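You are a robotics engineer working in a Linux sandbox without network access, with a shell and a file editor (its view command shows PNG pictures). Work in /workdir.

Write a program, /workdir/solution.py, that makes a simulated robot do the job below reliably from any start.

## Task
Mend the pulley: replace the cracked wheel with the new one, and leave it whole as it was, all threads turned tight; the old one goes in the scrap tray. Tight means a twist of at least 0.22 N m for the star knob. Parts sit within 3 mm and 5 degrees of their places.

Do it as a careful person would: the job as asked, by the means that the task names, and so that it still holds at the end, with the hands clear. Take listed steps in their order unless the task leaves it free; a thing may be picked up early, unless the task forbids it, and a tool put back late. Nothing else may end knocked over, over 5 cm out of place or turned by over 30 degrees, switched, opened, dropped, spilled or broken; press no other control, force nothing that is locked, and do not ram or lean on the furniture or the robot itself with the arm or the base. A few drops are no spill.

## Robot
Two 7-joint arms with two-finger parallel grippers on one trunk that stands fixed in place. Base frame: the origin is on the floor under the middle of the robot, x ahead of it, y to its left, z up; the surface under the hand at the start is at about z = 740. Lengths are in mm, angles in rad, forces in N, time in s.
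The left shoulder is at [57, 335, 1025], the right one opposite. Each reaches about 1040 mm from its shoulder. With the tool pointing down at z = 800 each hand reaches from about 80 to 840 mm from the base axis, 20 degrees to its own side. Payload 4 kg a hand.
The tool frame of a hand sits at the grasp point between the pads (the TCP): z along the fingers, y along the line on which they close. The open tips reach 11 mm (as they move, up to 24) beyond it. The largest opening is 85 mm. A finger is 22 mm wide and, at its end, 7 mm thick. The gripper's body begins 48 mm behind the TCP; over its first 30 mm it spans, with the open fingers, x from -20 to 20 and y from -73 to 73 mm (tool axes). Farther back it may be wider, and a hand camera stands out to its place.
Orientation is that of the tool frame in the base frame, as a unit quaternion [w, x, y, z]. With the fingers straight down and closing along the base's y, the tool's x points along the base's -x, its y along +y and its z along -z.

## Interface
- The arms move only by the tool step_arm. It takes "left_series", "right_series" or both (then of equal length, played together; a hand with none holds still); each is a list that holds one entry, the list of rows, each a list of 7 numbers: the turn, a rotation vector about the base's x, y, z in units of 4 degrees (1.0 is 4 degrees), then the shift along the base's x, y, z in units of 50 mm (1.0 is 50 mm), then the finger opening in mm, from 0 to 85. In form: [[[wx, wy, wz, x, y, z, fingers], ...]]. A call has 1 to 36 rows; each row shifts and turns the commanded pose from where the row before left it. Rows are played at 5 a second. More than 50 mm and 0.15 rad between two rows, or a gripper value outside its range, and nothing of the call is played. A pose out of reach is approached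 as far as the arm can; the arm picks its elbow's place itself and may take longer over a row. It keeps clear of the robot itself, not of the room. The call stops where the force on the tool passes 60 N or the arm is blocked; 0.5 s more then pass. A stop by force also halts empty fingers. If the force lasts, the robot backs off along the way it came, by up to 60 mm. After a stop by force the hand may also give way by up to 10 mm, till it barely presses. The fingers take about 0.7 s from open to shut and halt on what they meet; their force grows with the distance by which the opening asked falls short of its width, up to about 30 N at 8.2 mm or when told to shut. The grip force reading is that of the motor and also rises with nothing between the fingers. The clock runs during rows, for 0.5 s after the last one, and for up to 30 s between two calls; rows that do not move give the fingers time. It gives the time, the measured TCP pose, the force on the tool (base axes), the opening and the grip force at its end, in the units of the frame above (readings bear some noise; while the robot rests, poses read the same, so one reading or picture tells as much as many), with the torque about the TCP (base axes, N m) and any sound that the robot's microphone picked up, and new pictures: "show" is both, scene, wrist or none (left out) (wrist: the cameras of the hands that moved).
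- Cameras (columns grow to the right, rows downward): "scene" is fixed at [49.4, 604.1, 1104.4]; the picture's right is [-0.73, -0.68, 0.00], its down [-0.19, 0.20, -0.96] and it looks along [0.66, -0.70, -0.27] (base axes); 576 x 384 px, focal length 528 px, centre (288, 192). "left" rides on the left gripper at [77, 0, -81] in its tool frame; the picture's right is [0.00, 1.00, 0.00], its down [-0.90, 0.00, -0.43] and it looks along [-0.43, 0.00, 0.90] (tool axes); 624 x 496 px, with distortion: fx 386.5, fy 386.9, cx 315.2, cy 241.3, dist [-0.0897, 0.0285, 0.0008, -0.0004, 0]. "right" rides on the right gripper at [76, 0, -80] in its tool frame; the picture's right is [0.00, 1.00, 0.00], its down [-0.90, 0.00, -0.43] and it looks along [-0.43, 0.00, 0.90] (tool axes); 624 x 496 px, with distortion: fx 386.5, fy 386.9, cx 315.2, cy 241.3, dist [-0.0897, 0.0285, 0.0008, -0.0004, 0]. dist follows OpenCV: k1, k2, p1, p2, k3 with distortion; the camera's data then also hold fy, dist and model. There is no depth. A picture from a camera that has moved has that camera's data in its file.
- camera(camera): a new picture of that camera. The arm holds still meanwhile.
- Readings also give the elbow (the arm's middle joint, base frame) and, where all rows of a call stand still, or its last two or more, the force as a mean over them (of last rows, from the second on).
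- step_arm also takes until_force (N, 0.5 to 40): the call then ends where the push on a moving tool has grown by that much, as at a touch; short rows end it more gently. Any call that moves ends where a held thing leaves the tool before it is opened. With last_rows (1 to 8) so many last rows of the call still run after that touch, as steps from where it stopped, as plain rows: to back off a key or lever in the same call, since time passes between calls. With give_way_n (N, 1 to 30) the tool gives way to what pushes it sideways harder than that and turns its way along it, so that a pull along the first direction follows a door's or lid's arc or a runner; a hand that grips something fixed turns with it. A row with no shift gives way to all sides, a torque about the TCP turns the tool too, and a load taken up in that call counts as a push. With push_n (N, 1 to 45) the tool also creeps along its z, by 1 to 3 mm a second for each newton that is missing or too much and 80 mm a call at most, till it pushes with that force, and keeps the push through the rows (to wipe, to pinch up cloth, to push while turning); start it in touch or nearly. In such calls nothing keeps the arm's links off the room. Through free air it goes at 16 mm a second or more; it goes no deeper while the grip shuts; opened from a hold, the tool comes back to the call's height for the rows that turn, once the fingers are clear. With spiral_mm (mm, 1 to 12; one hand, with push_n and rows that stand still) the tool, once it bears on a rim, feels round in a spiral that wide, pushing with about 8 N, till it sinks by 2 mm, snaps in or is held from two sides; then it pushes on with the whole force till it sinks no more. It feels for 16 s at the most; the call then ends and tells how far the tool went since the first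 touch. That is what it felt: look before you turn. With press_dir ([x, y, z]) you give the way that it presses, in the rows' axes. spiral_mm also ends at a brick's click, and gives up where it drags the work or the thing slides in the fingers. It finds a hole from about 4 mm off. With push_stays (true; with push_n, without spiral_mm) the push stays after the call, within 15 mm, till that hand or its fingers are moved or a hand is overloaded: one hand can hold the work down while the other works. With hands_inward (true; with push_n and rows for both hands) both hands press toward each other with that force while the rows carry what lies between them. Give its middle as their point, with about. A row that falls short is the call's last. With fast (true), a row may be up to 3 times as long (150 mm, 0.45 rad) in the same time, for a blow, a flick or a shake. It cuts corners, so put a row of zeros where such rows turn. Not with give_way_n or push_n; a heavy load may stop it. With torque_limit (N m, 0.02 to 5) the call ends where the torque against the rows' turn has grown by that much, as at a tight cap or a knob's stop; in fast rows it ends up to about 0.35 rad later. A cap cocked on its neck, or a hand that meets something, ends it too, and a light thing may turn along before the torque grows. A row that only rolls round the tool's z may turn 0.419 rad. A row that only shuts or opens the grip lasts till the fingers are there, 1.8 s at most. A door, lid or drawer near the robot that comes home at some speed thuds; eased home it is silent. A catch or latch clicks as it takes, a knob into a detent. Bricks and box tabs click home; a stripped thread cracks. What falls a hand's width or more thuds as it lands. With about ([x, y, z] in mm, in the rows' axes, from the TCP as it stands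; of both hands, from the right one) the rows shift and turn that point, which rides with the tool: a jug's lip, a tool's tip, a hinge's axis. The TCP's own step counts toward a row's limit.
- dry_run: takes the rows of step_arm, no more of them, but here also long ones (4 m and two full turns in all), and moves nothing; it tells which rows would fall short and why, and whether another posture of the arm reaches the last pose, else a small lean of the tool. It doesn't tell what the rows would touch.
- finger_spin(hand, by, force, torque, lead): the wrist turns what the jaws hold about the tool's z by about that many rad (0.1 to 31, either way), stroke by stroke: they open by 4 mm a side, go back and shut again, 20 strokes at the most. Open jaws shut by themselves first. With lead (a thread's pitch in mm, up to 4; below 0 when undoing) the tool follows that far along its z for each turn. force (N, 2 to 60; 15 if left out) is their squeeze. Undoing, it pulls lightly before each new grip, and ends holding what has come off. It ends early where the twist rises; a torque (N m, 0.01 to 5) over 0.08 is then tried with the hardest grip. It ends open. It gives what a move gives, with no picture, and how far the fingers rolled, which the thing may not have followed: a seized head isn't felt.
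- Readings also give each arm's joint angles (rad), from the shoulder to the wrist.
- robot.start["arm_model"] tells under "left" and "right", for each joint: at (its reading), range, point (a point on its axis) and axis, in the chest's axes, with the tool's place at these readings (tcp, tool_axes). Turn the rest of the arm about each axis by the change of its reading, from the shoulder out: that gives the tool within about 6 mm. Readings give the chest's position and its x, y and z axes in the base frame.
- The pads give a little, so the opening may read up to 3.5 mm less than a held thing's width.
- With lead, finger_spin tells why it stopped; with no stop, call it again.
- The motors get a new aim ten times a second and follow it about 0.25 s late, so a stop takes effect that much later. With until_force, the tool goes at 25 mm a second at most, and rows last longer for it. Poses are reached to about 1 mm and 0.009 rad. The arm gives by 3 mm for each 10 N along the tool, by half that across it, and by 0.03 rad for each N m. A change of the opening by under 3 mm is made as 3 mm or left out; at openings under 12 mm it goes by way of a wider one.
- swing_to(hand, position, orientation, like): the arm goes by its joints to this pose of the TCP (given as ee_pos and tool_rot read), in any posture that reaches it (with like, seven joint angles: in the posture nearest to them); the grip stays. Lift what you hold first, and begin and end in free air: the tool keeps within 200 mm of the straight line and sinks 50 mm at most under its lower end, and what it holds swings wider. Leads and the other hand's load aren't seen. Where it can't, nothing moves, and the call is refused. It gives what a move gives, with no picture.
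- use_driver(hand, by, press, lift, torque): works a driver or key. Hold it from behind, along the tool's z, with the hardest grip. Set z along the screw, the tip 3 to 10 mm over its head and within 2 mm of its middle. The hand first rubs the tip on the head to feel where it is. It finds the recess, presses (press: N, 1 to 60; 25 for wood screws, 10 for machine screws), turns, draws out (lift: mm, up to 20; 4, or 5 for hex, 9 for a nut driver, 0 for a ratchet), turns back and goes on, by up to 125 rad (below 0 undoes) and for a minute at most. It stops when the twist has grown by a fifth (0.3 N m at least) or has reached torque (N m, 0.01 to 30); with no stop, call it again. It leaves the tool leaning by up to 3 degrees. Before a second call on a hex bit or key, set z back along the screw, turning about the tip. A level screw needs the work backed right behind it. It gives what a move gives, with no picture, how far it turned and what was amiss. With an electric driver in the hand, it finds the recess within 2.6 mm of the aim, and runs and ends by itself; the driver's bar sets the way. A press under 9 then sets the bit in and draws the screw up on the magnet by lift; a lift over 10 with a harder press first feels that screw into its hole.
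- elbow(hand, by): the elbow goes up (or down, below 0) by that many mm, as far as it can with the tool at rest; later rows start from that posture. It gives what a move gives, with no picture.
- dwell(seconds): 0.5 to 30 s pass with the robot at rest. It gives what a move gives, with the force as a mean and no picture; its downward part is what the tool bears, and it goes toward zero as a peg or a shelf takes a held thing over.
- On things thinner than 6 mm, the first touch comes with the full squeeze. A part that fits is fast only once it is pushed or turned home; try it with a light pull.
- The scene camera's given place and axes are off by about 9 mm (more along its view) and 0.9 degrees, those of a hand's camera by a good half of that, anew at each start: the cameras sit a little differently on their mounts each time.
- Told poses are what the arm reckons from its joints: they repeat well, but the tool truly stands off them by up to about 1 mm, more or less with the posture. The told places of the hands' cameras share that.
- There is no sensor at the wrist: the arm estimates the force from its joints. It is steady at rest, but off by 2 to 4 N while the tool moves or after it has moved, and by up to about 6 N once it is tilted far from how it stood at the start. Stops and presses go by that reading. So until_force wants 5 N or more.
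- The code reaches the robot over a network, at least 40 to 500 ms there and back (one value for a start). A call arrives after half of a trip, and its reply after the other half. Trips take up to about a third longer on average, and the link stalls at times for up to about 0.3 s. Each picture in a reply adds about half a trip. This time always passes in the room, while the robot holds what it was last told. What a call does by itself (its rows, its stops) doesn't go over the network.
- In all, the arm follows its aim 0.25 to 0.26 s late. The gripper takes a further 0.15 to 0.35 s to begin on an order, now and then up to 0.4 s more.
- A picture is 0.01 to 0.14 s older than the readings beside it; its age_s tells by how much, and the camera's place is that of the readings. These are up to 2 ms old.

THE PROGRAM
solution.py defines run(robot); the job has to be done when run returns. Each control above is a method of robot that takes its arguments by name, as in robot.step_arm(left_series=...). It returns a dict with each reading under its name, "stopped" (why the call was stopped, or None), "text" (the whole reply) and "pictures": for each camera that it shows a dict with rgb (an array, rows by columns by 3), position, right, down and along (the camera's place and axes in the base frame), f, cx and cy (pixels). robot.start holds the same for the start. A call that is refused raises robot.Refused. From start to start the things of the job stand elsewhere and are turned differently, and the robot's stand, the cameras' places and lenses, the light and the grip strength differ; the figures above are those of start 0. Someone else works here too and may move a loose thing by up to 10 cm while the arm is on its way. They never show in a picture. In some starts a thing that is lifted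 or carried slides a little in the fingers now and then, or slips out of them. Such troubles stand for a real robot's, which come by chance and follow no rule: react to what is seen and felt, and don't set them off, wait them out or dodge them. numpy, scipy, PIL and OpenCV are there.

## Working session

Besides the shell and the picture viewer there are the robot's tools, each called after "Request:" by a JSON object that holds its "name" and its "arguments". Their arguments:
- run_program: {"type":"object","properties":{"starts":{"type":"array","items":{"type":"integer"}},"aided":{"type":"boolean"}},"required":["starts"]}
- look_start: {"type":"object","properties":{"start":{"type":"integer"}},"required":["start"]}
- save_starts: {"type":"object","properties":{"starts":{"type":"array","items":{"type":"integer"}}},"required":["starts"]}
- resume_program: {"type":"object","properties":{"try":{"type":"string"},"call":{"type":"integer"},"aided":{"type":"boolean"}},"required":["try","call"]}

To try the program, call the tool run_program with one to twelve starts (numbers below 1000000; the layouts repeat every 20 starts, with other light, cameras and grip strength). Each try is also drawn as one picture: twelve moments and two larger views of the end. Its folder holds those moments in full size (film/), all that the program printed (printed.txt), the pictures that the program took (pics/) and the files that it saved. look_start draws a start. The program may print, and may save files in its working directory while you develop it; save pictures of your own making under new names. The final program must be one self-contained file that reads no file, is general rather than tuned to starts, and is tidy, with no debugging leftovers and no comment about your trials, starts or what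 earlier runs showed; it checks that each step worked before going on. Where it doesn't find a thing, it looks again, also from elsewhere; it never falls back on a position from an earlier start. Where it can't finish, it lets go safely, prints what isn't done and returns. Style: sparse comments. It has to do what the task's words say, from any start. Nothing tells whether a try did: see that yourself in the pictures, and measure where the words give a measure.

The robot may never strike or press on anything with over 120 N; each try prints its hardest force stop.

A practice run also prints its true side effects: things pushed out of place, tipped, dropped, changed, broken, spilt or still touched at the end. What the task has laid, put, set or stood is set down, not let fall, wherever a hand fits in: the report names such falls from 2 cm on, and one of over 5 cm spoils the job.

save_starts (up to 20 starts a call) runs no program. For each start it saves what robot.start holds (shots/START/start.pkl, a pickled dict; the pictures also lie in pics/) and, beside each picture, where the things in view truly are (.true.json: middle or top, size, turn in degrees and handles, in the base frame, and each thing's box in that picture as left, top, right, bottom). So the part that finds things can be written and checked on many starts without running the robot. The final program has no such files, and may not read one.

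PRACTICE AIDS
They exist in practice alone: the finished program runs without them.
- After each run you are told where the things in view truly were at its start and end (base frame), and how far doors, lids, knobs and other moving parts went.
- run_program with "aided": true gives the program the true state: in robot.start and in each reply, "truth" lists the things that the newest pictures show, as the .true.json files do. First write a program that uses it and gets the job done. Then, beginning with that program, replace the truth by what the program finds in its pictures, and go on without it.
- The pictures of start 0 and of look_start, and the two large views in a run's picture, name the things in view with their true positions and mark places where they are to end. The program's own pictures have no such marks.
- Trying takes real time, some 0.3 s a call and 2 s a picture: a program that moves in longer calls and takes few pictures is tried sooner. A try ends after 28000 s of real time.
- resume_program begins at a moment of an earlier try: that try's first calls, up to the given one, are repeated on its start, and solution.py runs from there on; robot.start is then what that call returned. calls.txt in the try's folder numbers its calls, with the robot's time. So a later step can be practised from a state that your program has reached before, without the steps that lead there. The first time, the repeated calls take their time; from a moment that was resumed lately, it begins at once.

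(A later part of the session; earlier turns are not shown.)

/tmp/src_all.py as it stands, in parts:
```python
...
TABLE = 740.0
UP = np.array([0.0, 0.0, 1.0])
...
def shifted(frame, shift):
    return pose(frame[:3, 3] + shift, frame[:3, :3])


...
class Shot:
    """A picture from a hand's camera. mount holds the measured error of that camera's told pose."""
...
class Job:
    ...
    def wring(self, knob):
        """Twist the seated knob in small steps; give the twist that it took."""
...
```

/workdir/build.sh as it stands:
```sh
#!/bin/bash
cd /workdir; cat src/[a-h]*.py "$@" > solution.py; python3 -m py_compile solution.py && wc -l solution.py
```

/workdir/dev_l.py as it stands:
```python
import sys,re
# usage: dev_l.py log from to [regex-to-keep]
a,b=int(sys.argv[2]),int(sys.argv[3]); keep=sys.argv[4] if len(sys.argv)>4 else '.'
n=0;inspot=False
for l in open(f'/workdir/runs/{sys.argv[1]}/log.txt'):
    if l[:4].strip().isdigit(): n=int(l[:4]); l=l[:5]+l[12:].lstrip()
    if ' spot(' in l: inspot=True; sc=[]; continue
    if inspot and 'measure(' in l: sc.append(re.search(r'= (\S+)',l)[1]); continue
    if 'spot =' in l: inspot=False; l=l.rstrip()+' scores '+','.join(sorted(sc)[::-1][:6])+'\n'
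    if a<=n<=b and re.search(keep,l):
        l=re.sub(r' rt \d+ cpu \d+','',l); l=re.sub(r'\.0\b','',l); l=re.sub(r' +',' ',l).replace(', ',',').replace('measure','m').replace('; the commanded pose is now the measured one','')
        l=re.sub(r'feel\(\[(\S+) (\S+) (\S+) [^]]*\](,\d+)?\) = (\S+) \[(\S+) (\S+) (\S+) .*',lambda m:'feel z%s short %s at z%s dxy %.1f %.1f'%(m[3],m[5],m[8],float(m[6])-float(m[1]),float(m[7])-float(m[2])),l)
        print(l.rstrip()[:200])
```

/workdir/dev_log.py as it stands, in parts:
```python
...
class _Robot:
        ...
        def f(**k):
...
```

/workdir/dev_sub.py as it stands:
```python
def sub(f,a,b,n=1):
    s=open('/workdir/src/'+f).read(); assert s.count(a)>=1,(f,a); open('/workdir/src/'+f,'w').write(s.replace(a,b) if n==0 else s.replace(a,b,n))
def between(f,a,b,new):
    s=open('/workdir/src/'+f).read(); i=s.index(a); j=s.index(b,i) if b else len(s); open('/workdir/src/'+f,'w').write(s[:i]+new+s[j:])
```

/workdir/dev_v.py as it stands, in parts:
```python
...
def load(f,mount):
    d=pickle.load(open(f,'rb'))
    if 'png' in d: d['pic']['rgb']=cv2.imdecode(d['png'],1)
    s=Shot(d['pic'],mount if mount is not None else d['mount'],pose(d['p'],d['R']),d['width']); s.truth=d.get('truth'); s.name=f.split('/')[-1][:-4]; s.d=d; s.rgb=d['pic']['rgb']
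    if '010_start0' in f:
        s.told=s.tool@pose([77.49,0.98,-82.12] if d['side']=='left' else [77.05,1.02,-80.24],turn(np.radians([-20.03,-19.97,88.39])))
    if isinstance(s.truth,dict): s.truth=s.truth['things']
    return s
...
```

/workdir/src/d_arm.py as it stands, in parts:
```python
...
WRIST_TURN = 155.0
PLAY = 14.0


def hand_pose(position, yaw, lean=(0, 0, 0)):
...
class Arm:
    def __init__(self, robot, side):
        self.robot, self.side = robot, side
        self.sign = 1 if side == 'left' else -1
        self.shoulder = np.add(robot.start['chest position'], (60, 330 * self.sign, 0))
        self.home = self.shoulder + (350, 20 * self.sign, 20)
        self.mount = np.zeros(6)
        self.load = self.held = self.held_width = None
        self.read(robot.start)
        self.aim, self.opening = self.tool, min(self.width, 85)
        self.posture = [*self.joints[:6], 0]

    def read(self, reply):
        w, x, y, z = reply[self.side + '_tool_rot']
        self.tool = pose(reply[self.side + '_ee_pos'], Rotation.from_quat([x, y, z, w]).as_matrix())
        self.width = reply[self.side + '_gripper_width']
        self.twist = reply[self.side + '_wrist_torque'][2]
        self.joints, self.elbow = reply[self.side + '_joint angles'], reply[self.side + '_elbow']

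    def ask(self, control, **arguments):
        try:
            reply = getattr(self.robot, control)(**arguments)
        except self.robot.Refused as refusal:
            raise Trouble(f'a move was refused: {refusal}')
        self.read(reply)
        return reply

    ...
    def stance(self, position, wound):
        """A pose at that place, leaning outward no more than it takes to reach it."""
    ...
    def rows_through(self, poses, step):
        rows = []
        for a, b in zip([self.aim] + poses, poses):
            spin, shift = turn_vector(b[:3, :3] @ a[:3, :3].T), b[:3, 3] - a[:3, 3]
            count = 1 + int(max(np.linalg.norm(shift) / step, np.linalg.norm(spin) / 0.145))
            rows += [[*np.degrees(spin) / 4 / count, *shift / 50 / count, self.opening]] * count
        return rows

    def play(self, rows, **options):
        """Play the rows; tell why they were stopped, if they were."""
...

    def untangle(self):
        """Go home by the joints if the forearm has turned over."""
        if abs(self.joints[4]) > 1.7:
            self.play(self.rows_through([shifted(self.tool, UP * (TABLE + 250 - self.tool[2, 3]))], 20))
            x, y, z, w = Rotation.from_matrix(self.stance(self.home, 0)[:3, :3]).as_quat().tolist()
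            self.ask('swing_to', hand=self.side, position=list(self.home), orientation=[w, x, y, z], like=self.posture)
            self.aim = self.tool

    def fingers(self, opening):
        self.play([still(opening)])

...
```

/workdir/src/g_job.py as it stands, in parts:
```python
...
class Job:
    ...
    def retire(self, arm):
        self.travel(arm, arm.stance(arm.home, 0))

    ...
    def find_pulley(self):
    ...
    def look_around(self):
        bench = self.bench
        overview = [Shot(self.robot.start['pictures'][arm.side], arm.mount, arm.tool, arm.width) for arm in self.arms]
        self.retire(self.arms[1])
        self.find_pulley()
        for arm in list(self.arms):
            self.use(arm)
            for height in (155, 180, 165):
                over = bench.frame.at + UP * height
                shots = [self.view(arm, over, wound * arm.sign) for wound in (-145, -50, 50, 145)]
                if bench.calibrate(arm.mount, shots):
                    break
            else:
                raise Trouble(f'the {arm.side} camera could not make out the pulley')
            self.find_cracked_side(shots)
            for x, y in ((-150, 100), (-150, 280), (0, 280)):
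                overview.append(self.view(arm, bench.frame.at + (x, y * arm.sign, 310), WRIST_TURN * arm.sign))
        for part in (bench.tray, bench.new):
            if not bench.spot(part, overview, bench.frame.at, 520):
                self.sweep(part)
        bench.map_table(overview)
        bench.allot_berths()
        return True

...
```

```bash
cd /workdir && python3 - <<'EOF'
import pickle,numpy as np
np.set_printoptions(precision=2,suppress=True,linewidth=200)
for n in [44,24,64,84,104,124,60,61,62,63,65,66,67,68,69,70,71,72,73,74]:
    d=pickle.load(open(f'/workdir/shots/{n}/start.pkl','rb'))
    print(n,np.array(d['left_joint angles']),np.round(d['left_elbow']),np.array(d['right_joint angles'])[:3],np.round(d['left_ee_pos']))
EOF
for r in runs/016*; do python3 - $r <<'EOF'
import sys,re,numpy as np
q={'left':[],'right':[]}
for l in open(sys.argv[1]+'/raw.txt'):
    q[l.split()[2]].append(eval(re.search(r' q (\[.*?\])',l)[1]))
print(sys.argv[1][-7:],*['%s q1 %.1f..%.1f q2 %.2f..%.2f q3 %.1f..%.1f |'%(s[0],*[f(np.array(q[s])[:,i]) for i in range(3) for f in (np.min,np.max)]) for s in q])
EOF
done
```

```text
44 [ 2.46 -0.82  1.45  1.56  0.82  1.66  2.19] [ 302.  514. 1316.] [-0.41  0.55 -1.12] [ 479.  256. 1041.]
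24 [-0.26  0.51 -0.87  1.41  0.39  1.4   2.53] [ 253.  389. 1394.] [-0.32  0.53 -0.96] [ 503.  205. 1034.]
64 [-0.64  0.33 -1.27  1.57  0.31  1.48  2.49] [ 157.  415. 1425.] [-0.02  0.55 -0.67] [ 403.  220. 1088.]
84 [-0.18  0.41 -0.6   1.51  0.24  1.29  2.69] [ 223.  367. 1411.] [-0.37  0.6  -1.04] [ 492.  230. 1015.]
104 [ 0.03  0.23 -0.45  1.51  0.1   1.43  2.65] [ 152.  333. 1435.] [-0.12  0.54 -0.74] [ 422.  181. 1081.]
124 [-0.27  0.42 -0.7   1.53  0.28  1.29  2.68] [ 220.  382. 1411.] [-0.06  0.55 -0.71] [ 487.  241. 1016.]
60 [-0.71  0.45 -1.21  1.52  0.42  1.47  2.63] [ 188.  452. 1407.] [-0.09  0.33 -0.73] [ 458.  293. 1067.]
61 [ 0.08  0.15 -0.3   1.51  0.05  1.48  2.76] [ 122.  331. 1441.] [ 0.2   0.62 -0.5 ] [ 410.  208. 1104.]
62 [-0.15  0.38 -0.55  1.41  0.2   1.41  2.74] [ 209.  359. 1417.] [-0.46  0.54 -1.08] [ 492.  230. 1058.]
63 [ 0.64  0.57  1.11  1.53 -0.52  1.36 -2.62] [ 253.  199. 1375.] [ 0.08  0.31 -0.55] [524. 345. 998.]
65 [-0.24  0.33 -0.54  1.54  0.17  1.32  2.82] [ 188.  368. 1424.] [-0.23  0.51 -0.86] [ 475.  265. 1036.]
66 [ 2.26 -0.66  1.49  1.58  0.66  1.61  2.38] [ 230.  519. 1360.] [-0.25  0.54 -0.9 ] [ 454.  299. 1066.]
67 [-0.15  0.46 -0.63  1.5   0.28  1.27  2.63] [ 240.  365. 1403.] [-0.67  0.69 -1.43] [ 500.  212. 1003.]
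68 [-0.35  0.36 -0.71  1.56  0.24  1.3   2.75] [ 195.  387. 1419.] [ 0.    0.34 -0.63] [ 474.  267. 1028.]
69 [ 0.01  0.17 -0.39  1.58  0.07  1.41  2.73] [ 129.  335. 1440.] [-0.08  0.55 -0.72] [ 411.  205. 1080.]
70 [-0.12  0.35 -0.44  1.54  0.15  1.28  2.81] [ 202.  354. 1420.] [-0.12  0.55 -0.76] [ 484.  248. 1020.]
71 [-0.85  0.66 -1.54  1.64  0.66  1.5   2.4 ] [ 218.  527. 1361.] [-0.07  0.52 -0.68] [ 447.  311. 1034.]
72 [-0.41  0.64 -1.21  1.44  0.6   1.47  2.36] [ 283.  437. 1365.] [-0.49  0.3  -1.11] [ 500.  212. 1026.]
73 [ 0.05  0.26 -0.48  1.48  0.12  1.44  2.61] [ 164.  331. 1433.] [-0.07  0.57 -0.72] [ 428.  166. 1082.]
74 [-0.79  0.58 -1.31  1.55  0.56  1.45  2.6 ] [ 210.  497. 1381.] [ 0.12  0.36 -0.58] [ 475.  330. 1037.]
start40 l q1 -0.1..1.2 q2 0.11..1.33 q3 -1.1..1.2 | r q1 -0.2..0.7 q2 0.12..1.20 q3 -0.5..0.2 |
start41 l q1 -0.1..1.0 q2 0.11..1.33 q3 -1.1..1.1 | r q1 -0.2..0.7 q2 0.11..1.32 q3 -0.5..0.2 |
start42 l q1 -0.2..1.3 q2 0.11..1.20 q3 -1.3..1.2 | r q1 -0.6..1.2 q2 0.10..1.22 q3 -1.3..1.2 |
start44 l q1 2.0..3.1 q2 -1.03..-0.26 q3 1.5..1.9 | r q1 0.3..0.3 q2 0.11..0.12 q3 0.4..0.4 |
start46 l q1 -0.6..1.3 q2 0.11..1.26 q3 -1.2..1.4 | r q1 -0.4..1.0 q2 0.11..1.22 q3 -1.2..1.1 |
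start47 l q1 -0.0..1.0 q2 0.11..1.23 q3 -1.2..1.2 | r q1 -0.3..1.1 q2 0.11..1.23 q3 -1.2..1.2 |
start51 l q1 -0.3..1.0 q2 0.11..1.34 q3 -1.1..1.1 | r q1 -0.1..0.7 q2 0.11..1.33 q3 -0.6..0.3 |
start52 l q1 -0.2..1.2 q2 0.11..1.24 q3 -1.1..1.1 | r q1 -0.4..0.8 q2 0.11..1.26 q3 -1.2..1.1 |
start55 l q1 -0.2..0.6 q2 0.11..1.31 q3 -0.9..0.9 | r q1 -0.2..0.8 q2 0.11..1.26 q3 -0.9..1.0 |
start56 l q1 -0.1..1.1 q2 0.08..1.22 q3 -1.3..1.2 | r q1 -0.4..1.3 q2 0.11..1.21 q3 -1.2..1.2 |
start57 l q1 -0.3..1.0 q2 0.11..1.29 q3 -1.0..1.0 | r q1 -0.2..0.6 q2 0.11..1.28 q3 -0.7..0.8 |
start58 l q1 -0.1..1.0 q2 0.11..1.31 q3 -1.0..1.2 | r q1 -0.6..0.6 q2 0.12..1.38 q3 -1.0..-0.1 |
```

```bash
cd /workdir && cat > /tmp/e3.py <<'EOF'
exec(open('/workdir/dev_sub.py').read())
sub('d_arm.py', "        self.posture = [*self.joints[:6], 0]\n", "")
sub('d_arm.py', "PLAY = 14.0\n", "PLAY = 14.0\nEASY_POSTURE = [0, 0.2, 0, 1.7, 0, 1.3, 0]\n")
between('d_arm.py', "    def untangle(self):", "    def fingers(self", '''    def untangle(self):
        """Go home by the joints if the shoulder or the forearm is turned over."""
        if np.abs(self.joints[:5:2]).max() > 1.7:
            self.play(self.rows_through([shifted(self.tool, UP * max(TABLE + 250 - self.tool[2, 3], 0))], 20))
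            x, y, z, w = Rotation.from_matrix(self.stance(self.home, 0)[:3, :3]).as_quat().tolist()
            self.ask('swing_to', hand=self.side, position=list(self.home), orientation=[w, x, y, z], like=EASY_POSTURE)
            self.aim = self.tool

''')
sub('g_job.py', """        self.retire(self.arms[1])
        self.find_pulley()
""", """        for arm in self.arms:
            arm.untangle()
        self.retire(self.arms[1])
        self.find_pulley()
""")
EOF
python3 /tmp/e3.py; cat > exp.py <<'EOF'

def run(robot):
    job = Job(robot)
    for arm in job.arms:
        print(arm.side, arm.joints, np.round(arm.tool[:3, 3]))
        try: arm.untangle()
        except Trouble as t: print(t)
        print(arm.joints, np.round(arm.tool[:3, 3]), arm.elbow)
    job.retire(job.arms[1]); job.find_pulley(); print(job.arms[0].joints, job.bench.frame.at)
    open('nofile').read()
EOF
./build.sh exp.py; grep -n "overview = " src/g_job.py
```

```text
1616 solution.py
100:        overview = [Shot(self.robot.start['pictures'][arm.side], arm.mount, arm.tool, arm.width) for arm in self.arms]
```

Request:
{"name": "run_program", "arguments": {"starts": [44,66], "aided": true}}

```text
start 44: the program crashed; ended at 25 s after 7 calls; force stops 0; side effects: none; picture: runs/018_start44/film.png
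truly, at the start (base frame, mm): side plate middle [595.0, 40.0, 796.0], turned -90.0 degrees; hanger middle [595.0, 40.0, 824.0], turned -90.0 degrees; wheel middle [595.0, 98.0, 764.0], turned -90.0 degrees; spacer middle [595.0, 98.0, 798.0], turned -90.0 degrees; wheel middle [565.0, 264.0, 756.0], turned -18.0 degrees; spacer middle [595.0, -18.0, 798.0], turned -90.0 degrees; star knob middle [595.0, 98.0, 819.0], turned -90.0 degrees; star knob middle [595.0, -18.0, 819.0], turned -90.0 degrees; cracked wheel middle [595.0, -18.0, 764.0], turned -90.0 degrees; scrap tray top [590.0, -250.0, 744.0], turned -90.0 degrees; scrap tray middle [590.0, -250.0, 757.0], turned -90.0 degrees; locking comb middle [510.0, 495.0, 763.0], turned 0.0 degrees; pulley frame middle [595.0, 40.0, 780.0], turned -90.0 degrees; leaflet middle [801.0, 107.0, 873.0], turned -92.0 degrees
truly, at the end (base frame, mm): side plate middle [595.0, 40.0, 796.0], turned -90.0 degrees; hanger middle [595.0, 40.0, 824.0], turned -90.0 degrees; wheel middle [595.0, 98.0, 764.0], turned -90.0 degrees; wheel middle [565.0, 264.0, 756.0], turned -18.0 degrees; star knob middle [595.0, 98.0, 819.0], turned -90.0 degrees; star knob middle [595.0, -18.0, 819.0], turned -90.0 degrees; cracked wheel middle [595.0, -18.0, 764.0], turned -90.0 degrees; scrap tray top [590.0, -250.0, 744.0], turned -90.0 degrees; leaflet middle [801.0, 107.0, 873.0], turned -92.0 degrees; pulley frame middle [595.0, 40.0, 780.0], turned -90.0 degrees; scrap tray middle [590.0, -250.0, 757.0], turned -90.0 degrees
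left [2.456, -0.822, 1.454, 1.557, 0.82, 1.663, 2.189] [ 479.  256. 1041.]
[-0.019, 0.115, 0.047, 1.74, -0.005, 1.288, 0.012] [ 410.  350. 1045.] [109.0, 336.0, 1443.0]
right [-0.415, 0.545, -1.121, 1.367, 0.485, 1.522, 2.475] [ 495. -225. 1066.]
[-0.415, 0.545, -1.121, 1.367, 0.485, 1.522, 2.475] [ 495. -225. 1066.] [251.0, -424.1, 1388.0]
[0.225, 0.777, -0.564, 0.742, 0.386, 1.702, 2.524] [589.93736696  43.23320297 740.        ]
Traceback (most recent call last):
  File "solution.py", line 1616, in run
    open('nofile').read()
    ~~~~^^^^^^^^^^
FileNotFoundError: [Errno 2] No such file or directory: 'nofile'

start 66: the program crashed; ended at 26 s after 7 calls; force stops 0; side effects: none; picture: runs/018_start66/film.png
truly, at the start (base frame, mm): side plate middle [595.0, 90.0, 796.0], turned -90.0 degrees; hanger middle [595.0, 90.0, 824.0], turned -90.0 degrees; wheel middle [595.0, 148.0, 764.0], turned -90.0 degrees; spacer middle [595.0, 148.0, 798.0], turned -90.0 degrees; wheel middle [623.0, 401.0, 756.0], turned -134.0 degrees; spacer middle [595.0, 32.0, 798.0], turned -90.0 degrees; star knob middle [595.0, 148.0, 819.0], turned -90.0 degrees; star knob middle [595.0, 32.0, 819.0], turned -90.0 degrees; cracked wheel middle [595.0, 32.0, 764.0], turned -90.0 degrees; scrap tray top [590.0, -200.0, 744.0], turned -90.0 degrees; scrap tray middle [590.0, -200.0, 757.0], turned -90.0 degrees; locking comb middle [510.0, 545.0, 763.0], turned 0.0 degrees; pulley frame middle [595.0, 90.0, 780.0], turned -90.0 degrees
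truly, at the end (base frame, mm): side plate middle [595.0, 90.0, 796.0], turned -90.0 degrees; hanger middle [595.0, 90.0, 824.0], turned -90.0 degrees; wheel middle [595.0, 148.0, 764.0], turned -90.0 degrees; spacer middle [595.0, 148.0, 798.0], turned -90.0 degrees; wheel middle [623.0, 401.0, 756.0], turned -134.0 degrees; star knob middle [595.0, 148.0, 819.0], turned -90.0 degrees; star knob middle [595.0, 32.0, 819.0], turned -90.0 degrees; cracked wheel middle [595.0, 32.0, 764.0], turned -90.0 degrees; scrap tray top [590.0, -200.0, 744.0], turned -90.0 degrees; pulley frame middle [595.0, 90.0, 780.0], turned -90.0 degrees; leaflet middle [862.0, 175.0, 873.0], turned -76.0 degrees; scrap tray middle [590.0, -200.0, 757.0], turned -90.0 degrees
left [2.258, -0.663, 1.492, 1.585, 0.661, 1.606, 2.381] [ 454.  299. 1066.]
[0.005, 0.112, 0.072, 1.745, -0.005, 1.281, 0.012] [ 410.  350. 1044.] [108.1, 335.0, 1443.1]
right [-0.25, 0.538, -0.897, 1.403, 0.419, 1.398, 2.494] [ 506. -197. 1028.]
[-0.25, 0.538, -0.897, 1.403, 0.419, 1.398, 2.494] [ 506. -197. 1028.] [263.1, -389.2, 1388.9]
[0.216, 0.777, -0.585, 0.749, 0.403, 1.695, 2.515] [593.58362465  94.36516252 740.        ]
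Traceback (most recent call last):
  File "solution.py", line 1616, in run
    open('nofile').read()
    ~~~~^^^^^^^^^^
FileNotFoundError: [Errno 2] No such file or directory: 'nofile'
```

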